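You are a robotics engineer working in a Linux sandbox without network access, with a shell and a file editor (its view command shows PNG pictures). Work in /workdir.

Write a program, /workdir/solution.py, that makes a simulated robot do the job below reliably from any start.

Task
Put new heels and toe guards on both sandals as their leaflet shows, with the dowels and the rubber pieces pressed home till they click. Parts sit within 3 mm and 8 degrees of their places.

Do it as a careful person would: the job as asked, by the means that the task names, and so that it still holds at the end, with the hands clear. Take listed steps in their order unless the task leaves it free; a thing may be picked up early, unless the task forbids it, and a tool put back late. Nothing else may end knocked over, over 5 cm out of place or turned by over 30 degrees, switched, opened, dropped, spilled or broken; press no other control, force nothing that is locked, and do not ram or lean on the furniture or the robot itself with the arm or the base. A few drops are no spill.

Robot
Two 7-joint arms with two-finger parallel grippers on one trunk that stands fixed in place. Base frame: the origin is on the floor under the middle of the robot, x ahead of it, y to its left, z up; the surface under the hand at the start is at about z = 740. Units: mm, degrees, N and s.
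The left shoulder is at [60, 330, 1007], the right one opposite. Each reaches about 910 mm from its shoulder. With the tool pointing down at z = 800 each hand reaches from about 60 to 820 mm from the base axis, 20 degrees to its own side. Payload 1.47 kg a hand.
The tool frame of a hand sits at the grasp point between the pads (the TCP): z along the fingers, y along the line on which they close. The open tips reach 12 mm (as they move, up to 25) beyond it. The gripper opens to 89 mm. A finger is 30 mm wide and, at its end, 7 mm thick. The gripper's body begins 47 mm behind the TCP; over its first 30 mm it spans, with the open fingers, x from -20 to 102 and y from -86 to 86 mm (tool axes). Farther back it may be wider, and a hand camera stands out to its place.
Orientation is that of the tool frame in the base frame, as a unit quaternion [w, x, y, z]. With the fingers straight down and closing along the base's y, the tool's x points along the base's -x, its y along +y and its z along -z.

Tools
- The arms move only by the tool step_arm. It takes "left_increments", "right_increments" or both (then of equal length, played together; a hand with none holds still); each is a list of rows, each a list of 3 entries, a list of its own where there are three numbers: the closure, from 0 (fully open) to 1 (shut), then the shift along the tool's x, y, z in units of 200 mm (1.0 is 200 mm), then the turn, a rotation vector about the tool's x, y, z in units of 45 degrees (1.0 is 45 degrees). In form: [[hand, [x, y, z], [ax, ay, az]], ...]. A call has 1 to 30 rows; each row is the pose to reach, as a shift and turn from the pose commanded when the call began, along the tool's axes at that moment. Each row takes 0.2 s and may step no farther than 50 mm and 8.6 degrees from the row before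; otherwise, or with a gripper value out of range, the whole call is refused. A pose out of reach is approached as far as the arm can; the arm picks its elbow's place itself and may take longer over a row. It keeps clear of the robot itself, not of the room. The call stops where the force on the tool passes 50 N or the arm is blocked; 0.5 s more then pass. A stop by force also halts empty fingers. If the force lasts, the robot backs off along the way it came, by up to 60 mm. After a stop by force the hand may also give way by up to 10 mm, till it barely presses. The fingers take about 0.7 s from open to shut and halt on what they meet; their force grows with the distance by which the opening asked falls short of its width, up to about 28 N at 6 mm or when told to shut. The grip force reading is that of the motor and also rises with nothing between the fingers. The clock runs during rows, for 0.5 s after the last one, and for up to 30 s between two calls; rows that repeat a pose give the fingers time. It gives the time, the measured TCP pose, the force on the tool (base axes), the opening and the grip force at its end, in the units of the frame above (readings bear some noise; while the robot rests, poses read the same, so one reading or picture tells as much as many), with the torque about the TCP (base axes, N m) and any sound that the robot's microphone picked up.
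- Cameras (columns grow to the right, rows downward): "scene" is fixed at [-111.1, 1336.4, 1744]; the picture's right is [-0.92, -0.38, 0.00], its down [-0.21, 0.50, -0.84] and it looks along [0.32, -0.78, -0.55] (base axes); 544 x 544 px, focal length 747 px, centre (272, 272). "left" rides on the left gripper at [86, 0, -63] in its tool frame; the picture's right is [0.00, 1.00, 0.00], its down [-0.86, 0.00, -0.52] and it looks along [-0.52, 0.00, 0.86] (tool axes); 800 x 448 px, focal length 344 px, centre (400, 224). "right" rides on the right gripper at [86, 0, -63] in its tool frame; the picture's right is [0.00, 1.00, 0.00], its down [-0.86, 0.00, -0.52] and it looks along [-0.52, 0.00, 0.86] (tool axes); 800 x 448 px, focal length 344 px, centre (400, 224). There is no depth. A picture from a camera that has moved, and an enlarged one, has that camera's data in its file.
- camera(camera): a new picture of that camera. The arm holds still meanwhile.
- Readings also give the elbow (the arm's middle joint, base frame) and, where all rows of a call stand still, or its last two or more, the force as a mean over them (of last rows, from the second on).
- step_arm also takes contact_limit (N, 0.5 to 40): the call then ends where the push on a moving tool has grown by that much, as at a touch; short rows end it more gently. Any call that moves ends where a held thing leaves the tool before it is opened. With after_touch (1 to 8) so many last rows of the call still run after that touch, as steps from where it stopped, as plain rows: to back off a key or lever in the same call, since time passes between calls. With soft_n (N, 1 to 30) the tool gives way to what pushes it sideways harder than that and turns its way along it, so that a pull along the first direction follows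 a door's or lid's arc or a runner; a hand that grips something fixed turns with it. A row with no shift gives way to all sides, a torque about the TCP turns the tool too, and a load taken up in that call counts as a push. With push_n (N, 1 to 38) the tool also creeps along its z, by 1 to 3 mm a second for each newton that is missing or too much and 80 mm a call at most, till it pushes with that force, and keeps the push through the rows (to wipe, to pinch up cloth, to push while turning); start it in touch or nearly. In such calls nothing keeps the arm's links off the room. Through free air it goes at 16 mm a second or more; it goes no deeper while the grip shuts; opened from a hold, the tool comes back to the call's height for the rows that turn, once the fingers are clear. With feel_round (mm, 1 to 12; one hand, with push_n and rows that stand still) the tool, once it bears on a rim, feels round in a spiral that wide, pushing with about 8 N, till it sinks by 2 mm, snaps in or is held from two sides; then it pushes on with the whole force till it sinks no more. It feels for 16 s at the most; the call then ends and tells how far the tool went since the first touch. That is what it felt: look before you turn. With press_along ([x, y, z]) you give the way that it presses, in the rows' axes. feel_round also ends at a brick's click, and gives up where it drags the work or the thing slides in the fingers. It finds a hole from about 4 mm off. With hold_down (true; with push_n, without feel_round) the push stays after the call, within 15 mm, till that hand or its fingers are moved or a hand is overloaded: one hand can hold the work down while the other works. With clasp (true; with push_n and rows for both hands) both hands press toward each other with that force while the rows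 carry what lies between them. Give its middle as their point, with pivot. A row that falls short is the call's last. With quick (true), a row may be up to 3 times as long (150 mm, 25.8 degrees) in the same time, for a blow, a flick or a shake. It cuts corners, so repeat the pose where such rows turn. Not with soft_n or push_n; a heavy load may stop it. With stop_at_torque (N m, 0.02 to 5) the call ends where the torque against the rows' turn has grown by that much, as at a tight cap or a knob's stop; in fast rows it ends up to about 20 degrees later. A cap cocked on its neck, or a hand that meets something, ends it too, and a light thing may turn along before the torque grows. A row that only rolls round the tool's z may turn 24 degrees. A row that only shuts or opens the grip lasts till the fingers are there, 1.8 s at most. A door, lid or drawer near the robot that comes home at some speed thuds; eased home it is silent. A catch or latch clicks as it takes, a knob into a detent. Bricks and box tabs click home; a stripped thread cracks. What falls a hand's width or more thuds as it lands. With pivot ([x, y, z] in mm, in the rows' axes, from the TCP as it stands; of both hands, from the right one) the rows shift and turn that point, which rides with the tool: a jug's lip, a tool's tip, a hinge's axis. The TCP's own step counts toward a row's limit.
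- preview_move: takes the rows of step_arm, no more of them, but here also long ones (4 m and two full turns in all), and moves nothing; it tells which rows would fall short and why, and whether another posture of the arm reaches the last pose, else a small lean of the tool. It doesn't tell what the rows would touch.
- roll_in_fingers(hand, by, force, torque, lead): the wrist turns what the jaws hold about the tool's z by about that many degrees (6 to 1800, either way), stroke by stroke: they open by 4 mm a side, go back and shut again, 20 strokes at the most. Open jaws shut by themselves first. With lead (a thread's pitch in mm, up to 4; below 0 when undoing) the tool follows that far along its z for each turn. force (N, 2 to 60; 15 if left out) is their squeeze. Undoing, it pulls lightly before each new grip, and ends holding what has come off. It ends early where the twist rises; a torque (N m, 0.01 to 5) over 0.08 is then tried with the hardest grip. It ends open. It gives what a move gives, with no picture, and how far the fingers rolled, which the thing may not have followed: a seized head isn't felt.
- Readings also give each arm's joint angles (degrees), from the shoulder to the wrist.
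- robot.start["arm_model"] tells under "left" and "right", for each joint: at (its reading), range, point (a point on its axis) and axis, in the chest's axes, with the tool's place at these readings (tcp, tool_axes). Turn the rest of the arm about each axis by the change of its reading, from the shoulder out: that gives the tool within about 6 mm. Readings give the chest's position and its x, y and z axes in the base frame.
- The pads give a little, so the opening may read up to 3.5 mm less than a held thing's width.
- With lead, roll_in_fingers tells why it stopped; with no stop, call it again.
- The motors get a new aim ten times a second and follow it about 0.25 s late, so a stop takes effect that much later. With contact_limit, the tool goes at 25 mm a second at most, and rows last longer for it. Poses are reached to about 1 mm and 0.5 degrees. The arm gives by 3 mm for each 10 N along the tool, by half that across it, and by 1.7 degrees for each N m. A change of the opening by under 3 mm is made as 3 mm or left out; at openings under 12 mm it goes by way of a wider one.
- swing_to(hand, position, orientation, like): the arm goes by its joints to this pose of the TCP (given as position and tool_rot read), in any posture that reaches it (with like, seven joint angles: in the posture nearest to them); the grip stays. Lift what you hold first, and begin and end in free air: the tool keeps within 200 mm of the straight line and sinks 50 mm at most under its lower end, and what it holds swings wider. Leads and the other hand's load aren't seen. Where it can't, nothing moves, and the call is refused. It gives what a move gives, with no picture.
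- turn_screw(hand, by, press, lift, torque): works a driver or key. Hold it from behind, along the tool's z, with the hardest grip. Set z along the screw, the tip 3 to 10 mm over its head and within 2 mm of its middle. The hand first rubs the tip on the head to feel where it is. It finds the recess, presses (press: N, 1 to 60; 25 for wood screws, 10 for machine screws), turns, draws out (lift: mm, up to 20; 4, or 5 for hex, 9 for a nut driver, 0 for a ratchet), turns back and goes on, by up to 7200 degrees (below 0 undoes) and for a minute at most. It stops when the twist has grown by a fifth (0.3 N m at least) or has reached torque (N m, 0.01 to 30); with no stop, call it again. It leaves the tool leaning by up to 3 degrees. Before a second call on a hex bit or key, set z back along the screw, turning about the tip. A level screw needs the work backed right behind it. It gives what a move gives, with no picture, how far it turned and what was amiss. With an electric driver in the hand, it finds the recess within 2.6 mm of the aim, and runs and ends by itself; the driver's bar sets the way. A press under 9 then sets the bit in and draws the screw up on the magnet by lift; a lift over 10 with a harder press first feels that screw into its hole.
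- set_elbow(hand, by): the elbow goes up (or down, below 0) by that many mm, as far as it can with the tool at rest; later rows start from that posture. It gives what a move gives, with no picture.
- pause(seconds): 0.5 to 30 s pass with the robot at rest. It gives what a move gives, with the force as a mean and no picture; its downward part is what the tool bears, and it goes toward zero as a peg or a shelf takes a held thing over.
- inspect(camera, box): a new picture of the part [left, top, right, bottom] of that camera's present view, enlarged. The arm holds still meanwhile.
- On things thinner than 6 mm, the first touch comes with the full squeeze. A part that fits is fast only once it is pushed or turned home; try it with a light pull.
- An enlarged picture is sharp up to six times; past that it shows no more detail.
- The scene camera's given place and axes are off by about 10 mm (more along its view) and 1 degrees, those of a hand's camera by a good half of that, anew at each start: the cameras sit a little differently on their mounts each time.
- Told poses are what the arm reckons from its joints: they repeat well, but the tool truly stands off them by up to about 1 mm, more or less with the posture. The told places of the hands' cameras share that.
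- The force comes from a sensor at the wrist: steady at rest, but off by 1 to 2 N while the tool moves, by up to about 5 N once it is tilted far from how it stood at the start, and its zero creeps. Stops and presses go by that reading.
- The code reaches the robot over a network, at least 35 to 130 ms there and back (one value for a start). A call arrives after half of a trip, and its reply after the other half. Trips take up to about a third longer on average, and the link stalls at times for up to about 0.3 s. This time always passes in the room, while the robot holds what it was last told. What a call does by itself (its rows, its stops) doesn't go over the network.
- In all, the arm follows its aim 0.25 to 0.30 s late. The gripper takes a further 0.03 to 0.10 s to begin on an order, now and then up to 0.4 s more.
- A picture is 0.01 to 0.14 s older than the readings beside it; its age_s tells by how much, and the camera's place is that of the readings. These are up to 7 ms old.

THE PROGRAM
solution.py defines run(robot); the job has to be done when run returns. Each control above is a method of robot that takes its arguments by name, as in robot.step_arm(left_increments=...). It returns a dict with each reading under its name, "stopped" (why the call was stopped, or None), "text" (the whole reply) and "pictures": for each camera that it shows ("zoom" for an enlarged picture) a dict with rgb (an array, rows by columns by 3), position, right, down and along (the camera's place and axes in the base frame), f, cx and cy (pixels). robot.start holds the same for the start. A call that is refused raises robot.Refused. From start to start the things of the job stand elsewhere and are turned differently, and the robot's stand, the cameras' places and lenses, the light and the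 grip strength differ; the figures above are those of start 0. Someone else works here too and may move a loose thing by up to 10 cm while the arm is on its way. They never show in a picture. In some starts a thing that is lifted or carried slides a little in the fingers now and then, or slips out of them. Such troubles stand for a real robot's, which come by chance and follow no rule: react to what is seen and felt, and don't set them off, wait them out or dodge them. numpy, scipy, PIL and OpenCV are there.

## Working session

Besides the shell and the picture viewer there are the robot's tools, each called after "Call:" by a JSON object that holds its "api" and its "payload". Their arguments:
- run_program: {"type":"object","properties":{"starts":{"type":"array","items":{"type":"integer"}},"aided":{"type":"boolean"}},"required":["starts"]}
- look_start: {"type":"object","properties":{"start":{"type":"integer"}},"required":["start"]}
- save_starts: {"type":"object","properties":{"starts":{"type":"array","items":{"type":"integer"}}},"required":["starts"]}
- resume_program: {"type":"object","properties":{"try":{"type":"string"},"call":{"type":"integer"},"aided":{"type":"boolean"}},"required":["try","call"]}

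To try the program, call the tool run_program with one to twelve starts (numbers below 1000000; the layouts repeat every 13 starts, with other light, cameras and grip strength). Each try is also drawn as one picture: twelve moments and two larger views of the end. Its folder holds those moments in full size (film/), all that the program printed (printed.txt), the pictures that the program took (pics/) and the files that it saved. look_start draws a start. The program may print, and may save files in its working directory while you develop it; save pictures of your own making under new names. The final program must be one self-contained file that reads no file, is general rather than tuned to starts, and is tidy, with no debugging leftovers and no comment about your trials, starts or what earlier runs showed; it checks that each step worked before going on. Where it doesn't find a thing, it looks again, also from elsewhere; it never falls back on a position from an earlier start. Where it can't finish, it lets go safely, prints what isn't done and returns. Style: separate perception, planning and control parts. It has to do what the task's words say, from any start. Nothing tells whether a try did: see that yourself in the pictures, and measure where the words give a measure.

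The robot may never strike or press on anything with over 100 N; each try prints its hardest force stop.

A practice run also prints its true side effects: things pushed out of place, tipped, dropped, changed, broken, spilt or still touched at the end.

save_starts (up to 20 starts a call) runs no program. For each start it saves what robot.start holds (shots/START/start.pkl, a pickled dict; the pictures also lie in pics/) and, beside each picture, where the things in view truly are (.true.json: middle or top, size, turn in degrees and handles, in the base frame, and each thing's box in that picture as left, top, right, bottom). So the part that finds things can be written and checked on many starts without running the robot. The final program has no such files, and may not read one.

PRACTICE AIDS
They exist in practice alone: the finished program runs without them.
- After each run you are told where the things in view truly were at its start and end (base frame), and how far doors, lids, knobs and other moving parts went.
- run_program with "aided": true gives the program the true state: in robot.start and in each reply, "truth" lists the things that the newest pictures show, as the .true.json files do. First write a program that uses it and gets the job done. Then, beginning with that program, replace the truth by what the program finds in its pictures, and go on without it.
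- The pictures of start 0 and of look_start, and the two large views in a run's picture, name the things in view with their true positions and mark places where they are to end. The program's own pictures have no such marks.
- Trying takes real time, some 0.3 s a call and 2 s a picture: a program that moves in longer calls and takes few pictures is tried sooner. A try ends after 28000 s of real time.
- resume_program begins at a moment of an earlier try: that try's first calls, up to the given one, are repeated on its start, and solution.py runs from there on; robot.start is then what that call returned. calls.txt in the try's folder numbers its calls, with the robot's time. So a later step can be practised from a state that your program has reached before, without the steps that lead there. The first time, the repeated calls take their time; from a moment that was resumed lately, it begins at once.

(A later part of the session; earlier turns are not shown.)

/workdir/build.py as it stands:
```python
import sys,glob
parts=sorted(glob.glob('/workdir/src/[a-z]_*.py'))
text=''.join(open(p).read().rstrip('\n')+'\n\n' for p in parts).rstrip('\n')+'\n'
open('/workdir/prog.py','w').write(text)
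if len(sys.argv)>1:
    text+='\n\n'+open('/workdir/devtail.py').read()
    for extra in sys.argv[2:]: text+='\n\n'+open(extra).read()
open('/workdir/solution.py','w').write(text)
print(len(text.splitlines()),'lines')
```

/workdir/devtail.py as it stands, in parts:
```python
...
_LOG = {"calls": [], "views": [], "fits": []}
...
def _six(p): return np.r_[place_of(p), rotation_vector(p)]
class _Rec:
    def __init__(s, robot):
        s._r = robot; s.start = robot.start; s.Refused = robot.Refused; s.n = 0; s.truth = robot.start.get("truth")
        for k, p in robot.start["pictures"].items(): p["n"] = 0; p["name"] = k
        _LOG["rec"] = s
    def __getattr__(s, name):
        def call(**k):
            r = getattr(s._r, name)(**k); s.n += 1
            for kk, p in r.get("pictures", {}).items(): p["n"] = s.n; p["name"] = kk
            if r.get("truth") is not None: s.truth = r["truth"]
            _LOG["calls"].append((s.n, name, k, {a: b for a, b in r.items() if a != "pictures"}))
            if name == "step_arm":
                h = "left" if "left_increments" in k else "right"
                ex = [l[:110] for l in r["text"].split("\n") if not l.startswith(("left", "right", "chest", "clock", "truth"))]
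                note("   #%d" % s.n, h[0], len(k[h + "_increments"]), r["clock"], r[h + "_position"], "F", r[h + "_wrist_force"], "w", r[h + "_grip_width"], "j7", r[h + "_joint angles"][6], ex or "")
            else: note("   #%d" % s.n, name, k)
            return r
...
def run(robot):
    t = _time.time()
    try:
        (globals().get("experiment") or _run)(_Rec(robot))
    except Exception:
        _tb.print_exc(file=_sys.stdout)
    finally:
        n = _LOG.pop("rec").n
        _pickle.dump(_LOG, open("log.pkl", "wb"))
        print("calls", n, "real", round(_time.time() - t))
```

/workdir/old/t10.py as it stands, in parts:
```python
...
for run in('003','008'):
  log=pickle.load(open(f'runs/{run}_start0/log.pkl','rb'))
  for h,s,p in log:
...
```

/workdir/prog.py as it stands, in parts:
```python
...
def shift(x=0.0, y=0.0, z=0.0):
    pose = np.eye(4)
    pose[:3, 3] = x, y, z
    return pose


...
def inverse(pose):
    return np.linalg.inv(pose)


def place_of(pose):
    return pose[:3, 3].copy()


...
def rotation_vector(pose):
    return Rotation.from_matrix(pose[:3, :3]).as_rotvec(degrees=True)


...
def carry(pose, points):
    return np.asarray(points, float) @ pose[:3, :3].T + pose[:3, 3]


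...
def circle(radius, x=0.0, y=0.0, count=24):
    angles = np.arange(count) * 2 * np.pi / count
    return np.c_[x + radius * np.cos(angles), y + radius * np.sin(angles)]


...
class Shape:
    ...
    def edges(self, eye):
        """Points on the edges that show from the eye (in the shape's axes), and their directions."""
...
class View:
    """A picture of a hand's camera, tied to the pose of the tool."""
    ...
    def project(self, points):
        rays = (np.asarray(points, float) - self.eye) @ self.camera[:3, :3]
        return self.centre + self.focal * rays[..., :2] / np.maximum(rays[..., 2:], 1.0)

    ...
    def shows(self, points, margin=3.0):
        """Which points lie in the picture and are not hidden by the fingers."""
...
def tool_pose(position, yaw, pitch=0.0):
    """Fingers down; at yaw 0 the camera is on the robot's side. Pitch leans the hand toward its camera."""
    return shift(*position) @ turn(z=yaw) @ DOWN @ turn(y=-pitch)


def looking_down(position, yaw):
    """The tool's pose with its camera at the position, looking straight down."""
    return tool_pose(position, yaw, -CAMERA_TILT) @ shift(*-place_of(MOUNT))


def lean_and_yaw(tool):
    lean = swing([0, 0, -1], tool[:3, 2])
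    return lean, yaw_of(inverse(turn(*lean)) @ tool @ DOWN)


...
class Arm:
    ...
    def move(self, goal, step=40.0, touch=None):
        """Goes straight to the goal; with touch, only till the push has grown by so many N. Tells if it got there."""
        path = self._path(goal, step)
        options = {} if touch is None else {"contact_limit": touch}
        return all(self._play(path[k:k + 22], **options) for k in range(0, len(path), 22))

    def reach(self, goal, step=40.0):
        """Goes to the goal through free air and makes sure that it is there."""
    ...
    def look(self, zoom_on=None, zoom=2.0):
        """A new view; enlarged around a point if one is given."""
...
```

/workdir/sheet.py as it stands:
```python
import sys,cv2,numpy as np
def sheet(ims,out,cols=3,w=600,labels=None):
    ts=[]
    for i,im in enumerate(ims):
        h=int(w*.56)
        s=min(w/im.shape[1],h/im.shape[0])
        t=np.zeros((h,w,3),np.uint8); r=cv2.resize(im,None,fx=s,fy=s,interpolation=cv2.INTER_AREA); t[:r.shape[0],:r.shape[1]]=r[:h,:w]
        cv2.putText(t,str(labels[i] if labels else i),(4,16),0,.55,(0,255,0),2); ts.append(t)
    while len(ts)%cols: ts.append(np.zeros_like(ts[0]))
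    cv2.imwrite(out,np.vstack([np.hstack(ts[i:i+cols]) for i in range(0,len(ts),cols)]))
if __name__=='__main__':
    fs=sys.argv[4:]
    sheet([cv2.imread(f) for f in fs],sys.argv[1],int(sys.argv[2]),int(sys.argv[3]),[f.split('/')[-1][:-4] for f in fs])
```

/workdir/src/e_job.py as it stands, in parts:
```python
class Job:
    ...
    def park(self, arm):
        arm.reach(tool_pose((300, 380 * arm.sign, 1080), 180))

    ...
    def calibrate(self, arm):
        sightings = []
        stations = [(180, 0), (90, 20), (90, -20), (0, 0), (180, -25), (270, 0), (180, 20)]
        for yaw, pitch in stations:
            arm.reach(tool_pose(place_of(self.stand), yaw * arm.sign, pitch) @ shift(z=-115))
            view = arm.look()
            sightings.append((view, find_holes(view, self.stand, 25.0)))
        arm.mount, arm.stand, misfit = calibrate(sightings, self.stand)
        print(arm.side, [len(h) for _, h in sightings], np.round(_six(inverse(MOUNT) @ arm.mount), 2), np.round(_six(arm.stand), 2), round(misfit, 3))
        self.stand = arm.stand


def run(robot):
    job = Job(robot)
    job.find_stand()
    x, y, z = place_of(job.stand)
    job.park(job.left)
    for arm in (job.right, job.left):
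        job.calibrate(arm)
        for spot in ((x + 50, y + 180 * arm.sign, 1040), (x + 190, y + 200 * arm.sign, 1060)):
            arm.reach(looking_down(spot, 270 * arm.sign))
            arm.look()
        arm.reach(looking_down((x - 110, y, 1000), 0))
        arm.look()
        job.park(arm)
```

View /workdir/pics/s.png

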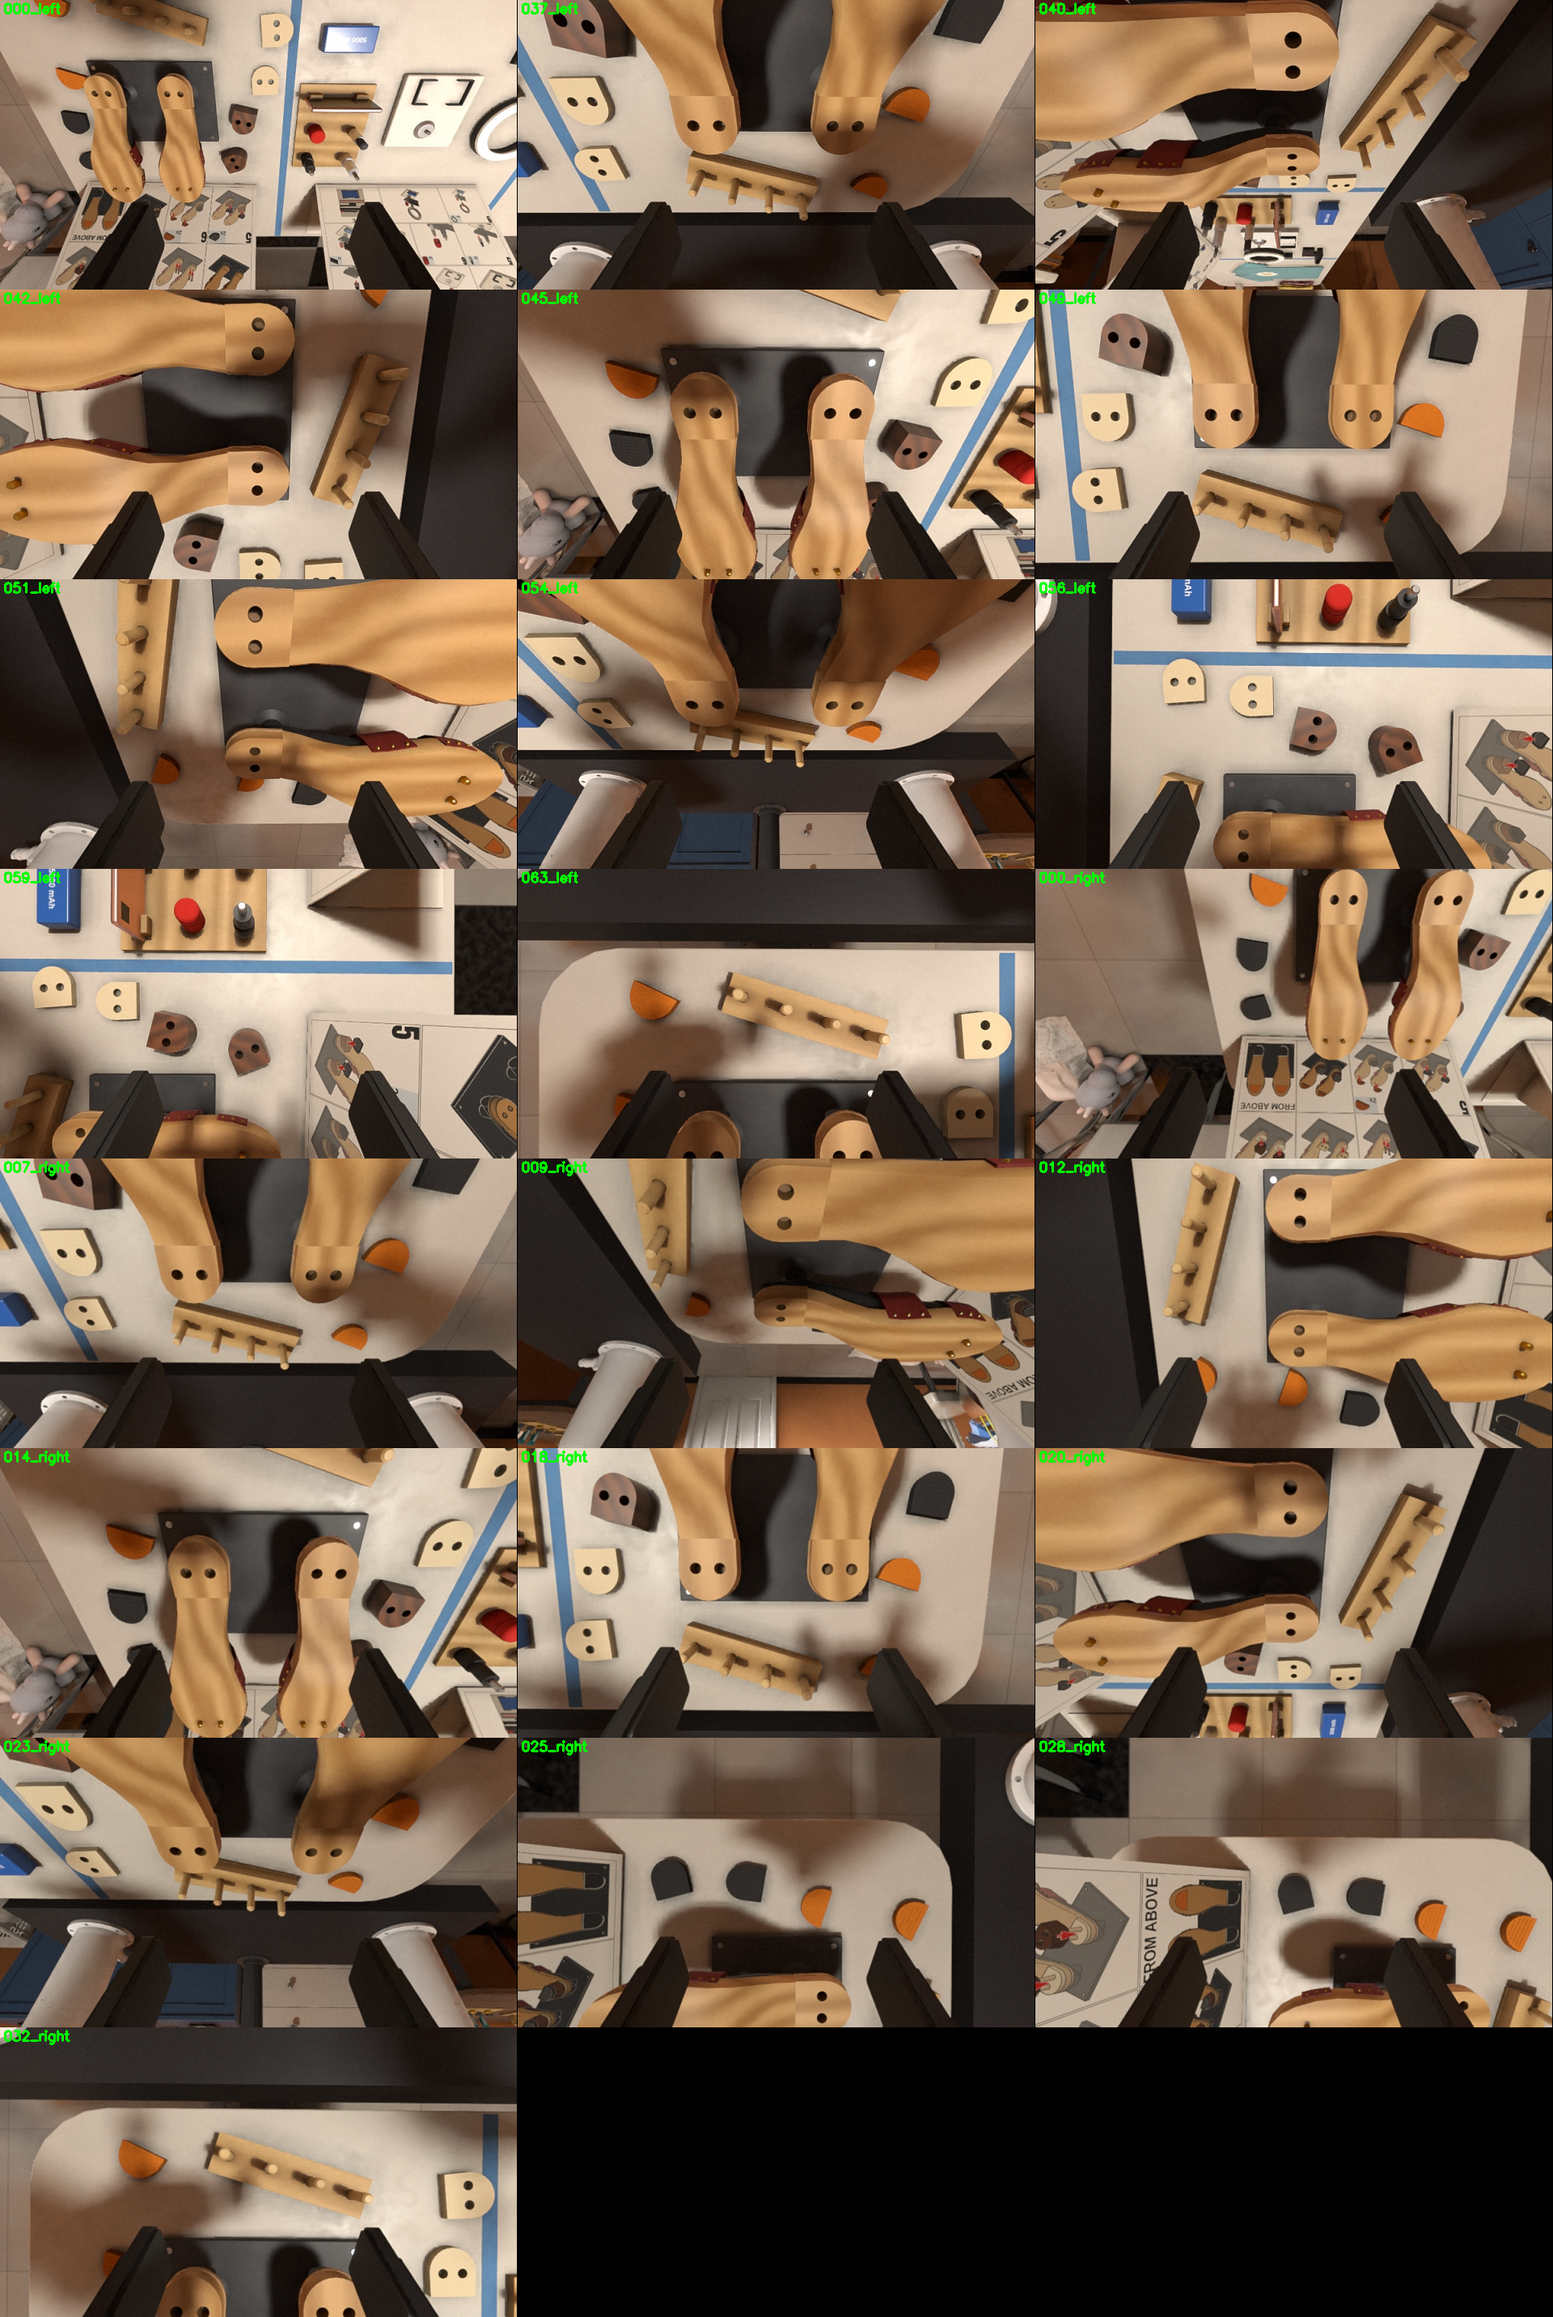

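```bash
cd /workdir && python3 - <<'EOF'
import pickle,numpy as np
s=pickle.load(open('shots/0/start.pkl','rb'))
m=s['arm_model']
print(m.keys()); 
r=m['right']
print(r if not isinstance(r,dict) else {k:v for k,v in r.items()})
for k in range(13):
    s=pickle.load(open(f'shots/{k}/start.pkl','rb'))
    print(k,s['chest position'],s['chest axes'][0], s['arm_model']['right']['joints'][1]['point'] if 'joints' in s['arm_model']['right'] else '')
EOF
```

```text
dict_keys(['left', 'right'])
{'at': [45.26, -8.78, -16.08, 113.61, -2.53, 74.76, -149.96], 'range': [[-175.0, 175.0], [-116.0, 118.0], [-175.0, 175.0], [-3.0, 181.0], [-175.0, 175.0], [-95.0, 178.0], [-175.0, 175.0]], 'point': [[60.0, -330.0, 0.0], [60.0, -330.0, 0.0], [28.5, -361.8, 289.6], [73.9, -336.6, 297.3], [379.4, -164.0, 282.4], [379.4, -164.0, 282.4], [445.4, -126.0, 185.5]], 'axis': [[0.0, 0.0, 1.0], [-0.7103, 0.7039, 0.0], [-0.1074, -0.1084, 0.9883], [-0.4898, 0.8708, 0.0423], [0.8358, 0.4828, -0.2615], [-0.5003, 0.8658, -0.0004], [0.0015, 0.0004, -1.0]], 'slides': [False, False, False, False, False, False, False], 'tcp': [445.6, -125.9, 35.8], 'tool_axes': [[-1.0, 0.0002, -0.0015], [0.0002, 1.0, 0.0004], [0.0015, 0.0004, -1.0]]}
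0 [0.2, -0.1, 1007.0] [1.0, -0.0002, 0.0] 
1 [-0.1, -0.1, 1007.0] [1.0, 0.0, 0.0] 
2 [0.0, -0.1, 1007.0] [1.0, -0.0002, 0.0] 
3 [-0.2, 0.1, 1007.2] [1.0, -0.0002, 0.0] 
4 [-0.1, 0.0, 1007.1] [1.0, -0.0002, 0.0] 
5 [0.1, -0.1, 1006.9] [1.0, -0.0002, 0.0] 
6 [0.0, -0.1, 1006.9] [1.0, -0.0002, 0.0] 
7 [0.1, 0.2, 1006.9] [1.0, -0.0002, 0.0] 
8 [0.1, 0.0, 1007.1] [1.0, -0.0002, 0.0] 
9 [0.0, 0.2, 1006.9] [1.0, -0.0002, 0.0] 
10 [-0.1, 0.1, 1006.9] [1.0, -0.0002, 0.0] 
11 [-0.1, -0.0, 1007.1] [1.0, -0.0002, 0.0] 
12 [0.1, 0.2, 1007.0] [1.0, -0.0002, 0.0] 
```

```bash
cd /workdir && python3 - <<'EOF'
import re
t=open('devtail.py').read()
t=t.replace('''for kk, p in r.get("pictures", {}).items(): p["n"] = s.n; p["name"] = kk''','''for kk, p in r.get("pictures", {}).items(): s.k += 1; p["n"] = s.n; p["name"] = kk; p["k"] = s.k''')
t=t.replace("s.n = 0; s.truth","s.n = 0; s.k = 0; s.truth").replace('p["n"] = 0; p["name"] = k','p["n"] = 0; p["name"] = k; p["k"] = 0')
t=t.replace('''        n = _LOG.pop("rec").n''','''        _LOG["pictures"] = _LOG["rec"].k; n = _LOG.pop("rec").n''')
open('devtail.py','w').write(t)
t=open('src/e_job.py').read()
t=t.replace('''stations = [(180, 0), (90, 20), (90, -20), (0, 0), (180, -25), (270, 0), (180, 20)]
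        for yaw, pitch in stations:
            arm.reach(tool_pose(place_of(self.stand), yaw * arm.sign, pitch) @ shift(z=-115))''','''stations = [(0, 15, 0), (0, -15, 40), (90, -10, -50), (180, 10, -30), (180, -25, 40), (270, -10, 50)]
        for yaw, pitch, aside in stations:
            arm.reach(tool_pose(place_of(self.stand), yaw * arm.sign, pitch) @ shift(0, aside * arm.sign, -120))''')
t=t.replace('''for spot in ((x + 50, y + 180 * arm.sign, 1040), (x + 190, y + 200 * arm.sign, 1060)):''','''for spot in ((x + 50, y + 180 * arm.sign, 1040),):''')
t=t.replace('''        arm.reach(looking_down((x - 110, y, 1000), 0))
        arm.look()
        job.park(arm)''','''        if arm is job.left:
            arm.reach(looking_down((x - 110, y, 1020), 0))
            arm.look()
        else:
            job.park(arm)''')
t=t.replace("tool_pose((300, 380 * arm.sign, 1080), 180)","tool_pose((300, 380 * arm.sign, 1080), lean_and_yaw(arm.aim)[1] if arm.stand is None else 180)")
t=t.replace("np.round(_six(arm.stand), 2)","np.round(_six(arm.stand), 2).tolist()")
open('src/e_job.py','w').write(t)
t=open('src/d_control.py').read()
t=t.replace("path[k:k + 22], **options) for k in range(0, len(path), 22))","path[k:k + 30], **options) for k in range(0, len(path), 30))") if False else t
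open('src/d_control.py','w').write(t)
EOF
python3 build.py dev
cat > off.py <<'EOF'
"""offline helpers"""
import pickle,glob,cv2,sys,numpy as np
sys.path.insert(0,'/workdir')
import prog as P
from sheet import sheet
np.set_printoptions(precision=2,suppress=True,linewidth=200)
class Run:
    def __init__(s,d):
        s.d=d=glob.glob(f'/workdir/runs/{d}')[0]; s.log=pickle.load(open(d+'/log.pkl','rb'))
        fs=[f for f in glob.glob(d+'/pics/*.png') if not f.split('/')[-1].startswith('000')]
        fs.sort(key=lambda f:int(f.split('/')[-1].split('_')[0]))
        s.fs=fs[len(fs)-s.log['pictures']:]; s.n=len(s.log['views'])
    def file(s,i):
        p=s.log['views'][i]['picture']
        return s.fs[p['k']-1] if p['k'] else f"{s.d}/pics/000_{p['name']}.png"
    def view(s,i,mount=None):
        v=s.log['views'][i]; p=dict(v['picture'],rgb=cv2.imread(s.file(i))[...,::-1])
        w=P.View(p,v['tcp'],v['opening'],v['mount'] if mount is None else mount); w.truth=v['truth']; w.call=p['n']; w.caller=v['caller']
        return w
    def overlay(s,i,last=4,minsup=0):
        im=cv2.imread(s.file(i)); fits=[f for f in s.log['fits'] if f['view']==i and f['support']>=minsup][-last:]
        for f in fits:
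            c=(0,255,0) if f['support']>.5 else (0,0,255)
            dots(im,f['px'],c)
            if len(f['px']): cv2.putText(im,'%.2f'%f['support'],tuple(int(x) for x in f['px'].min(0)),0,.5,c,1)
        return im
def dots(im,px,c=(0,255,0)):
    for u,v in px:
        if abs(u)<5000 and abs(v)<5000: cv2.circle(im,(int(round(u*8)),int(round(v*8))),7,c,-1,cv2.LINE_AA,3)
def draw(im,view,shape,pose,c=(0,255,0)):
    w=P.carry(pose,shape.edges(P.carry(P.inverse(pose),view.eye))[0]); dots(im,view.project(w[view.shows(w)]),c)
def bgr(view): return np.ascontiguousarray(np.uint8(view.rgb[...,::-1]))
def six(p): return np.r_[P.place_of(p),P.rotation_vector(p)]
EOF
```

```text
701 lines
```

Call:
{"api": "run_program", "payload": {"starts": [1,3,4,6,7,8,10,11], "aided": true}}

```text
start 1: the program ran to its end; ended at 53 s after 33 calls; force stops 0; side effects: none; picture: runs/011_start1/film.png
truly, at the start (base frame, mm): heel lift middle [409.0, 157.0, 744.0], turned -111.0 degrees; heel block middle [502.0, 147.0, 755.0], turned -82.0 degrees; heel lift middle [414.0, 245.0, 744.0], turned 16.0 degrees; heel block middle [649.0, 150.0, 755.0], turned 63.0 degrees; dowel middle [379.0, 59.0, 773.0], turned -104.0 degrees; dowel middle [368.0, 15.0, 773.0], turned -104.0 degrees; heel tip middle [541.0, -199.0, 745.0], turned -105.0 degrees; toe guard middle [427.0, -142.0, 745.0], turned -93.0 degrees; dowel middle [357.0, -28.0, 773.0], turned -104.0 degrees; dowel middle [346.0, -72.0, 773.0], turned -104.0 degrees; heel tip middle [662.0, -207.0, 745.0], turned 156.0 degrees; toe guard middle [462.0, -232.0, 745.0], turned 86.0 degrees; dowel block middle [362.0, -7.0, 751.0], turned -104.0 degrees; battery pack middle [400.0, 350.0,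 751.0], turned -90.0 degrees; phone middle [510.0, 350.0, 779.0], turned -90.0 degrees; foam cover middle [580.0, 315.0, 766.0], turned -90.0 degrees
truly, at the end (base frame, mm): heel lift middle [409.0, 157.0, 744.0], turned -111.0 degrees; heel lift middle [414.0, 245.0, 744.0], turned 16.0 degrees; dowel middle [379.0, 59.0, 773.0], turned -104.0 degrees; dowel middle [368.0, 15.0, 773.0], turned -104.0 degrees; heel tip middle [541.0, -199.0, 745.0], turned -105.0 degrees; toe guard middle [427.0, -142.0, 745.0], turned -93.0 degrees; dowel middle [357.0, -28.0, 773.0], turned -104.0 degrees; dowel middle [346.0, -72.0, 773.0], turned -104.0 degrees; heel tip middle [662.0, -207.0, 745.0], turned 156.0 degrees; toe guard middle [462.0, -232.0, 745.0], turned 86.0 degrees; dowel block middle [362.0, -7.0, 751.0], turned -104.0 degrees; battery pack middle [400.0, 350.0, 751.0], turned -90.0 degrees; phone middle [510.0, 350.0, 779.0], turned -90.0 degrees; sandal leaflet middle [824.0, 25.0, 873.0], turned -87.0 degrees; ring light parts board middle [580.0, 350.0, 752.0], turned -90.0 degrees
  return _methods._mean(a, axis=axis, dtype=dtype,
  ret = ret.dtype.type(ret / rcount)
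right [0, 0, 0, 0, 0, 0] [0. 0. 0. 0. 0. 0.] [475.56, -8.75, 815.97, 0.0, 0.0, 0.15] nan
left [4, 4, 4, 4, 4, 4] [-0.56  4.66  3.21  0.27 -0.12  0.17] [479.87, -10.04, 815.71, 0.0, 0.0, -0.12] 0.124
calls 33 real 71

start 3: the program ran to its end; ended at 51 s after 33 calls; force stops 0; side effects: none; picture: runs/011_start3/film.png
truly, at the start (base frame, mm): heel lift middle [255.0, 199.0, 744.0], turned -8.0 degrees; heel block middle [482.0, 148.0, 755.0], turned 5.0 degrees; heel lift middle [379.0, 177.0, 744.0], turned -39.0 degrees; heel block middle [563.0, 202.0, 755.0], turned -173.0 degrees; dowel middle [318.0, 78.0, 773.0], turned -91.0 degrees; dowel middle [317.0, 33.0, 773.0], turned -91.0 degrees; heel tip middle [405.0, -239.0, 745.0], turned -154.0 degrees; toe guard middle [236.0, -128.0, 745.0], turned -98.0 degrees; dowel middle [316.0, -12.0, 773.0], turned -91.0 degrees; dowel middle [315.0, -57.0, 773.0], turned -91.0 degrees; heel tip middle [587.0, -197.0, 745.0], turned 40.0 degrees; toe guard middle [497.0, -188.0, 745.0], turned -83.0 degrees; dowel block middle [316.0, 10.0, 751.0], turned -91.0 degrees; phone middle [410.0, 350.0, 779.0], turned -90.0 degrees; foam cover middle [480.0, 315.0, 766.0], turned -90.0 degrees; sandal leaflet middle [719.0, 67.0, 873.0], turned -89.0 degrees
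truly, at the end (base frame, mm): heel lift middle [255.0, 199.0, 744.0], turned -8.0 degrees; heel block middle [482.0, 148.0, 755.0], turned 5.0 degrees; heel lift middle [379.0, 177.0, 744.0], turned -39.0 degrees; heel block middle [563.0, 202.0, 755.0], turned -173.0 degrees; dowel middle [318.0, 78.0, 773.0], turned -91.0 degrees; dowel middle [317.0, 33.0, 773.0], turned -91.0 degrees; heel tip middle [405.0, -239.0, 745.0], turned -154.0 degrees; toe guard middle [236.0, -128.0, 745.0], turned -98.0 degrees; dowel middle [316.0, -12.0, 773.0], turned -91.0 degrees; dowel middle [315.0, -57.0, 773.0], turned -91.0 degrees; toe guard middle [497.0, -188.0, 745.0], turned -83.0 degrees; dowel block middle [316.0, 10.0, 751.0], turned -91.0 degrees; foam cover middle [480.0, 315.0, 766.0], turned -90.0 degrees; battery pack middle [300.0, 350.0, 751.0], turned -90.0 degrees; phone middle [410.0, 350.0, 779.0], turned -90.0 degrees; sandal leaflet middle [719.0, 67.0, 873.0], turned -89.0 degrees
right [2, 4, 2, 2, 4, 4] [-4.49  4.93 -0.69 -0.48 -0.23 -0.32] [379.83, -10.2, 815.57, 0.0, 0.0, -0.03] 0.074
left [4, 4, 4, 4, 4, 4] [ 1.55  3.14  6.1   0.26 -0.23  0.26] [380.19, -10.4, 815.07, 0.0, 0.0, 0.03] 0.16
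calls 33 real 71

start 4: the program ran to its end; ended at 54 s after 36 calls; force stops 0; side effects: none; picture: runs/011_start4/film.png
truly, at the start (base frame, mm): heel lift middle [293.0, 190.0, 744.0], turned -168.0 degrees; heel block middle [314.0, 276.0, 755.0], turned -95.0 degrees; heel lift middle [392.0, 253.0, 744.0], turned -90.0 degrees; heel block middle [493.0, 219.0, 755.0], turned -14.0 degrees; dowel middle [294.0, 97.0, 773.0], turned -86.0 degrees; dowel middle [298.0, 52.0, 773.0], turned -86.0 degrees; heel tip middle [381.0, -164.0, 745.0], turned 6.0 degrees; toe guard middle [276.0, -119.0, 745.0], turned -1.0 degrees; dowel middle [301.0, 7.0, 773.0], turned -86.0 degrees; dowel middle [305.0, -38.0, 773.0], turned -86.0 degrees; heel tip middle [469.0, -132.0, 745.0], turned 152.0 degrees; toe guard middle [378.0, -94.0, 745.0], turned 44.0 degrees; dowel block middle [299.0, 29.0, 751.0], turned -86.0 degrees; foam cover middle [480.0, 365.0, 766.0], turned -90.0 degrees; phone middle [410.0, 400.0, 779.0], turned -90.0 degrees; upper pole middle [550.0, 355.0, 781.0], turned -90.0 degrees
truly, at the end (base frame, mm): heel lift middle [293.0, 190.0, 744.0], turned -168.0 degrees; heel block middle [314.0, 276.0, 755.0], turned -95.0 degrees; heel lift middle [392.0, 253.0, 744.0], turned -90.0 degrees; heel block middle [493.0, 219.0, 755.0], turned -14.0 degrees; dowel middle [294.0, 97.0, 773.0], turned -86.0 degrees; dowel middle [298.0, 52.0, 773.0], turned -86.0 degrees; heel tip middle [381.0, -164.0, 745.0], turned 6.0 degrees; toe guard middle [276.0, -119.0, 745.0], turned -1.0 degrees; dowel middle [301.0, 7.0, 773.0], turned -86.0 degrees; dowel middle [305.0, -38.0, 773.0], turned -86.0 degrees; toe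 guard middle [378.0, -94.0, 745.0], turned 44.0 degrees; dowel block middle [299.0, 29.0, 751.0], turned -86.0 degrees; foam cover middle [480.0, 365.0, 766.0], turned -90.0 degrees; battery pack middle [300.0, 400.0, 751.0], turned -90.0 degrees; phone middle [410.0, 400.0, 779.0], turned -90.0 degrees; sandal leaflet middle [706.0, 98.0, 873.0], turned -91.0 degrees
  return _methods._mean(a, axis=axis, dtype=dtype,
  ret = ret.dtype.type(ret / rcount)
right [0, 0, 0, 0, 0, 0] [0. 0. 0. 0. 0. 0.] [377.38, 37.96, 819.39, 0.0, 0.0, -0.0] nan
left [4, 4, 4, 4, 4, 4] [ 2.82 -2.29  4.76 -0.45 -0.13 -0.05] [380.3, 40.13, 815.91, 0.0, 0.0, -0.08] 0.155
calls 36 real 74

start 6: the program ran to its end; ended at 55 s after 33 calls; force stops 0; side effects: none; picture: runs/011_start6/film.png
truly, at the start (base frame, mm): heel lift middle [311.0, 53.0, 744.0], turned 71.0 degrees; heel block middle [421.0, 50.0, 755.0], turned -122.0 degrees; heel lift middle [302.0, 151.0, 744.0], turned -147.0 degrees; heel block middle [509.0, 54.0, 755.0], turned -85.0 degrees; dowel middle [281.0, -21.0, 773.0], turned -78.0 degrees; dowel middle [291.0, -65.0, 773.0], turned -78.0 degrees; heel tip middle [431.0, -300.0, 745.0], turned -149.0 degrees; toe guard middle [290.0, -293.0, 745.0], turned -155.0 degrees; dowel middle [300.0, -109.0, 773.0], turned -78.0 degrees; dowel middle [310.0, -153.0, 773.0], turned -78.0 degrees; heel tip middle [529.0, -291.0, 745.0], turned -140.0 degrees; toe guard middle [358.0, -264.0, 745.0], turned -91.0 degrees; dowel block middle [296.0, -87.0, 751.0], turned -78.0 degrees; phone middle [410.0, 250.0, 779.0], turned -90.0 degrees; foam cover middle [480.0, 215.0, 766.0], turned -90.0 degrees; upper pole middle [550.0, 205.0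, 781.0], turned -90.0 degrees
truly, at the end (base frame, mm): heel lift middle [311.0, 53.0, 744.0], turned 71.0 degrees; heel block middle [421.0, 50.0, 755.0], turned -122.0 degrees; heel lift middle [302.0, 151.0, 744.0], turned -147.0 degrees; heel block middle [509.0, 54.0, 755.0], turned -85.0 degrees; dowel middle [281.0, -21.0, 773.0], turned -78.0 degrees; dowel middle [291.0, -65.0, 773.0], turned -78.0 degrees; heel tip middle [431.0, -300.0, 745.0], turned -149.0 degrees; toe guard middle [290.0, -293.0, 745.0], turned -155.0 degrees; dowel middle [300.0, -109.0, 773.0], turned -78.0 degrees; dowel middle [310.0, -153.0, 773.0], turned -78.0 degrees; toe guard middle [358.0, -264.0, 745.0], turned -91.0 degrees; dowel block middle [296.0, -87.0, 751.0], turned -78.0 degrees; sandal leaflet middle [700.0, -45.0, 873.0], turned -89.0 degrees; foam cover middle [480.0, 215.0, 766.0], turned -90.0 degrees; phone middle [410.0, 250.0, 779.0], turned -90.0 degrees; battery pack middle [300.0, 250.0, 751.0], turned -90.0 degrees
right [2, 2, 2, 0, 2, 2] [ 3.69 -6.2  -1.84  0.37 -0.21  0.54] [380.2, -110.02, 814.59, 0.0, 0.0, -0.08] 0.128
left [2, 0, 0, 2, 0, 2] [  1.07  -3.1  -13.11   0.03   0.02  -0.28] [380.0, -110.0, 814.64, 0.0, 0.0, 0.2] 0.033
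calls 33 real 74

start 7: the program ran to its end; ended at 50 s after 33 calls; force stops 0; side effects: none; picture: runs/011_start7/film.png
truly, at the start (base frame, mm): heel lift middle [288.0, 195.0, 744.0], turned -5.0 degrees; heel block middle [599.0, 174.0, 755.0], turned 64.0 degrees; heel lift middle [413.0, 206.0, 744.0], turned -115.0 degrees; heel block middle [623.0, 266.0, 755.0], turned -161.0 degrees; dowel middle [338.0, 109.0, 773.0], turned -92.0 degrees; dowel middle [337.0, 64.0, 773.0], turned -92.0 degrees; heel tip middle [444.0, -113.0, 745.0], turned 6.0 degrees; toe guard middle [362.0, -167.0, 745.0], turned -1.0 degrees; dowel middle [335.0, 19.0, 773.0], turned -92.0 degrees; dowel middle [334.0, -26.0, 773.0], turned -92.0 degrees; heel tip middle [562.0, -160.0, 745.0], turned 62.0 degrees; toe guard middle [290.0, -88.0, 745.0], turned -87.0 degrees; dowel block middle [336.0, 42.0, 751.0], turned -92.0 degrees; phone middle [460.0, 400.0, 779.0], turned -90.0 degrees; battery pack middle [350.0, 400.0, 751.0], turned -90.0 degrees; foam cover middle [530.0, 365.0, 766.0], turned -90.0 degrees
truly, at the end (base frame, mm): heel lift middle [288.0, 195.0, 744.0], turned -5.0 degrees; heel block middle [599.0, 174.0, 755.0], turned 64.0 degrees; heel lift middle [413.0, 206.0, 744.0], turned -115.0 degrees; heel block middle [623.0, 266.0, 755.0], turned -161.0 degrees; dowel middle [338.0, 109.0, 773.0], turned -92.0 degrees; dowel middle [337.0, 64.0, 773.0], turned -92.0 degrees; heel tip middle [444.0, -113.0, 745.0], turned 6.0 degrees; toe guard middle [362.0, -167.0, 745.0], turned -1.0 degrees; dowel middle [335.0, 19.0, 773.0], turned -92.0 degrees; dowel middle [334.0, -26.0, 773.0], turned -92.0 degrees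; heel tip middle [562.0, -160.0, 745.0], turned 62.0 degrees; toe guard middle [290.0, -88.0, 745.0], turned -87.0 degrees; dowel block middle [336.0, 42.0, 751.0], turned -92.0 degrees; foam cover middle [530.0, 365.0, 766.0], turned -90.0 degrees; phone middle [460.0, 400.0, 779.0], turned -90.0 degrees; battery pack middle [350.0, 400.0, 751.0], turned -90.0 degrees
right [0, 0, 2, 0, 2, 0] [ 0.75  2.95 -0.28 -0.08  0.33  0.04] [431.72, 39.2, 805.94, 0.0, 0.0, -0.53] 0.05
left [2, 2, 2, 2, 2, 2] [ 2.18 -9.82  0.44 -0.3  -0.12 -0.49] [430.03, 39.95, 816.21, 0.0, 0.0, 0.01] 0.084
calls 33 real 68

start 8: the program ran to its end; ended at 55 s after 33 calls; force stops 0; side effects: none; picture: runs/011_start8/film.png
truly, at the start (base frame, mm): heel lift middle [297.0, 138.0, 744.0], turned 92.0 degrees; heel block middle [447.0, 193.0, 755.0], turned 112.0 degrees; heel lift middle [327.0, 247.0, 744.0], turned -177.0 degrees; heel block middle [546.0, 137.0, 755.0], turned 129.0 degrees; dowel middle [288.0, 52.0, 773.0], turned -97.0 degrees; dowel middle [283.0, 7.0, 773.0], turned -97.0 degrees; heel tip middle [627.0, -229.0, 745.0], turned 98.0 degrees; toe guard middle [448.0, -182.0, 745.0], turned 40.0 degrees; dowel middle [277.0, -38.0, 773.0], turned -97.0 degrees; dowel middle [271.0, -82.0, 773.0], turned -97.0 degrees; heel tip middle [532.0, -148.0, 745.0], turned -117.0 degrees; toe guard middle [551.0, -219.0, 745.0], turned -169.0 degrees; foam cover middle [480.0, 315.0, 766.0], turned -90.0 degrees; phone middle [410.0, 350.0, 779.0], turned -90.0 degrees; upper pole middle [550.0, 305.0, 781.0], turned -90.0 degrees; microphone middle [480.0, 395.0, 786.0], turned -90.0 degrees
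truly, at the end (base frame, mm): heel lift middle [297.0, 138.0, 744.0], turned 92.0 degrees; heel block middle [447.0, 193.0, 755.0], turned 112.0 degrees; heel lift middle [327.0, 247.0, 744.0], turned -177.0 degrees; heel block middle [546.0, 137.0, 755.0], turned 129.0 degrees; dowel middle [288.0, 52.0, 773.0], turned -97.0 degrees; dowel middle [283.0, 7.0, 773.0], turned -97.0 degrees; heel tip middle [627.0, -229.0, 745.0], turned 98.0 degrees; toe guard middle [448.0, -182.0, 745.0], turned 40.0 degrees; dowel middle [277.0, -38.0, 773.0], turned -97.0 degrees; dowel middle [271.0, -82.0, 773.0], turned -97.0 degrees; heel tip middle [532.0, -148.0, 745.0], turned -117.0 degrees; toe guard middle [551.0, -219.0, 745.0], turned -169.0 degrees; dowel block middle [280.0, -15.0, 751.0], turned -97.0 degrees; battery pack middle [300.0, 350.0, 751.0], turned -90.0 degrees; phone middle [410.0, 350.0, 779.0], turned -90.0 degrees; sandal leaflet middle [718.0, 31.0, 873.0], turned -89.0 degrees
right [4, 4, 4, 4, 4, 4] [ 1.61  1.4   5.87  0.39  0.42 -0.43] [380.25, -9.81, 815.76, 0.0, 0.0, -0.26] 0.271
left [4, 4, 4, 4, 4, 4] [-2.01 -0.39  3.    0.71  0.27 -0.16] [379.92, -10.34, 815.34, 0.0, 0.0, 0.11] 0.241
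calls 33 real 72

start 10: the program ran to its end; ended at 55 s after 33 calls; force stops 0; side effects: none; picture: runs/011_start10/film.png
truly, at the start (base frame, mm): heel lift middle [413.0, 109.0, 744.0], turned -138.0 degrees; heel block middle [555.0, 119.0, 755.0], turned 125.0 degrees; heel lift middle [439.0, 203.0, 744.0], turned -84.0 degrees; heel block middle [708.0, 104.0, 755.0], turned 108.0 degrees; dowel middle [425.0, 7.0, 773.0], turned -90.0 degrees; dowel middle [425.0, -38.0, 773.0], turned -90.0 degrees; heel tip middle [685.0, -199.0, 745.0], turned 52.0 degrees; toe guard middle [426.0, -190.0, 745.0], turned -149.0 degrees; dowel middle [425.0, -83.0, 773.0], turned -90.0 degrees; dowel middle [425.0, -128.0, 773.0], turned -90.0 degrees; heel tip middle [638.0, -284.0, 745.0], turned 40.0 degrees; toe guard middle [512.0, -253.0, 745.0], turned -149.0 degrees; dowel block middle [425.0, -60.0, 751.0], turned -90.0 degrees; battery pack middle [450.0, 300.0, 751.0], turned -90.0 degrees; phone middle [560.0, 300.0, 779.0], turned -90.0 degrees; foam cover middle [630.0, 265.0, 766.0], turned -90.0 degrees
truly, at the end (base frame, mm): heel lift middle [413.0, 109.0, 744.0], turned -138.0 degrees; heel block middle [555.0, 119.0, 755.0], turned 125.0 degrees; heel lift middle [439.0, 203.0, 744.0], turned -84.0 degrees; heel block middle [708.0, 104.0, 755.0], turned 108.0 degrees; dowel middle [425.0, 7.0, 773.0], turned -90.0 degrees; dowel middle [425.0, -38.0, 773.0], turned -90.0 degrees; toe guard middle [426.0, -190.0, 745.0], turned -149.0 degrees; dowel middle [425.0, -83.0, 773.0], turned -90.0 degrees; dowel middle [425.0, -128.0, 773.0], turned -90.0 degrees; heel tip middle [638.0, -284.0, 745.0], turned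 40.0 degrees; toe guard middle [512.0, -253.0, 745.0], turned -149.0 degrees; dowel block middle [425.0, -60.0, 751.0], turned -90.0 degrees; foam cover middle [630.0, 265.0, 766.0], turned -90.0 degrees; phone middle [560.0, 300.0, 779.0], turned -90.0 degrees; battery pack middle [450.0, 300.0, 751.0], turned -90.0 degrees; sandal leaflet middle [884.0, -60.0, 873.0], turned -90.0 degrees
right [4, 4, 4, 4, 4, 4] [-0.07 -2.21 -8.17 -0.24  0.52 -0.02] [530.08, -60.24, 813.54, 0.0, 0.0, -0.3] 0.309
left [4, 4, 4, 4, 2, 4] [  5.3   -9.96 -10.83  -0.76  -0.39  -0.38] [529.64, -59.68, 814.92, 0.0, 0.0, -0.25] 0.456
calls 33 real 73

start 11: the program ran to its end; ended at 52 s after 33 calls; force stops 0; side effects: none; picture: runs/011_start11/film.png
truly, at the start (base frame, mm): heel lift middle [263.0, 295.0, 744.0], turned 97.0 degrees; heel block middle [412.0, 199.0, 755.0], turned 41.0 degrees; heel lift middle [300.0, 200.0, 744.0], turned -21.0 degrees; heel block middle [537.0, 200.0, 755.0], turned 87.0 degrees; dowel middle [290.0, 70.0, 773.0], turned -89.0 degrees; dowel middle [291.0, 25.0, 773.0], turned -89.0 degrees; heel tip middle [487.0, -157.0, 745.0], turned 85.0 degrees; toe guard middle [248.0, -133.0, 745.0], turned -146.0 degrees; dowel middle [292.0, -20.0, 773.0], turned -89.0 degrees; dowel middle [293.0, -65.0, 773.0], turned -89.0 degrees; heel tip middle [564.0, -160.0, 745.0], turned 158.0 degrees; toe guard middle [326.0, -130.0, 745.0], turned -92.0 degrees; sandal leaflet middle [734.0, 40.0, 873.0], turned -90.0 degrees; phone middle [410.0, 400.0, 779.0], turned -90.0 degrees; dowel block middle [291.0, 2.0, 751.0], turned -89.0 degrees; foam cover middle [480.0, 365.0, 766.0], turned -90.0 degrees
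truly, at the end (base frame, mm): heel lift middle [263.0, 295.0, 744.0], turned 97.0 degrees; heel block middle [412.0, 199.0, 755.0], turned 41.0 degrees; heel lift middle [300.0, 200.0, 744.0], turned -21.0 degrees; heel block middle [537.0, 200.0, 755.0], turned 87.0 degrees; dowel middle [290.0, 70.0, 773.0], turned -89.0 degrees; dowel middle [291.0, 25.0, 773.0], turned -89.0 degrees; heel tip middle [487.0, -157.0, 745.0], turned 85.0 degrees; toe guard middle [248.0, -133.0, 745.0], turned -146.0 degrees; dowel middle [292.0, -20.0, 773.0], turned -89.0 degrees; dowel middle [293.0, -65.0, 773.0], turned -89.0 degrees; heel tip middle [564.0, -160.0, 745.0], turned 158.0 degrees; toe guard middle [326.0, -130.0, 745.0], turned -92.0 degrees; dowel block middle [291.0, 2.0, 751.0], turned -89.0 degrees; battery pack middle [300.0, 400.0, 751.0], turned -90.0 degrees; foam cover middle [480.0, 365.0, 766.0], turned -90.0 degrees; phone middle [410.0, 400.0, 779.0], turned -90.0 degrees
right [0, 0, 2, 2, 2, 0] [  1.47   2.23 -15.7    0.07   0.2    0.4 ] [380.29, 39.03, 817.72, 0.0, 0.0, 0.17] 0.083
left [4, 4, 4, 4, 4, 4] [ 2.7   4.17  0.55 -0.36 -0.31  0.48] [379.88, 39.36, 816.33, 0.0, 0.0, -0.57] 0.157
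calls 33 real 74
```

```bash
cd /workdir && cat > t.py <<'EOF'
from off import *
ims=[];lab=[]
for st,ids in((1,(1,3)),(6,(1,4,9)),(7,(1,9)),(11,(1,)),(4,(1,))):
    r=Run(f'011_start{st}')
    for i in ids:
        ims.append(r.overlay(i,5)); lab.append(f'{st}:{i}')
        print(st,i,[round(f['support'],2) for f in r.log['fits'] if f['view']==i])
sheet(ims,'pics/s.png',3,660,lab)
EOF
python3 t.py
```

```text
1 1 [0.35, 0.49, 0.48, 0.2, 0.35]
1 3 [0.34, 0.3, 0.14, 0.56, 0.52]
6 1 [0.42, 0.9, 0.88, 0.31, 0.32]
6 4 [0.36, 0.49, 0.31, 0.31, 0.48]
6 9 [0.37, 0.37, 0.18, 0.54, 0.53]
7 1 [0.34, 0.45, 0.46, 0.26, 0.36]
7 9 [0.4, 0.16, 0.24, 0.93, 0.94]
11 1 [0.39, 0.51, 0.55, 0.35, 0.39]
4 1 [0.33, 0.4, 0.44, 0.29, 0.36]
```

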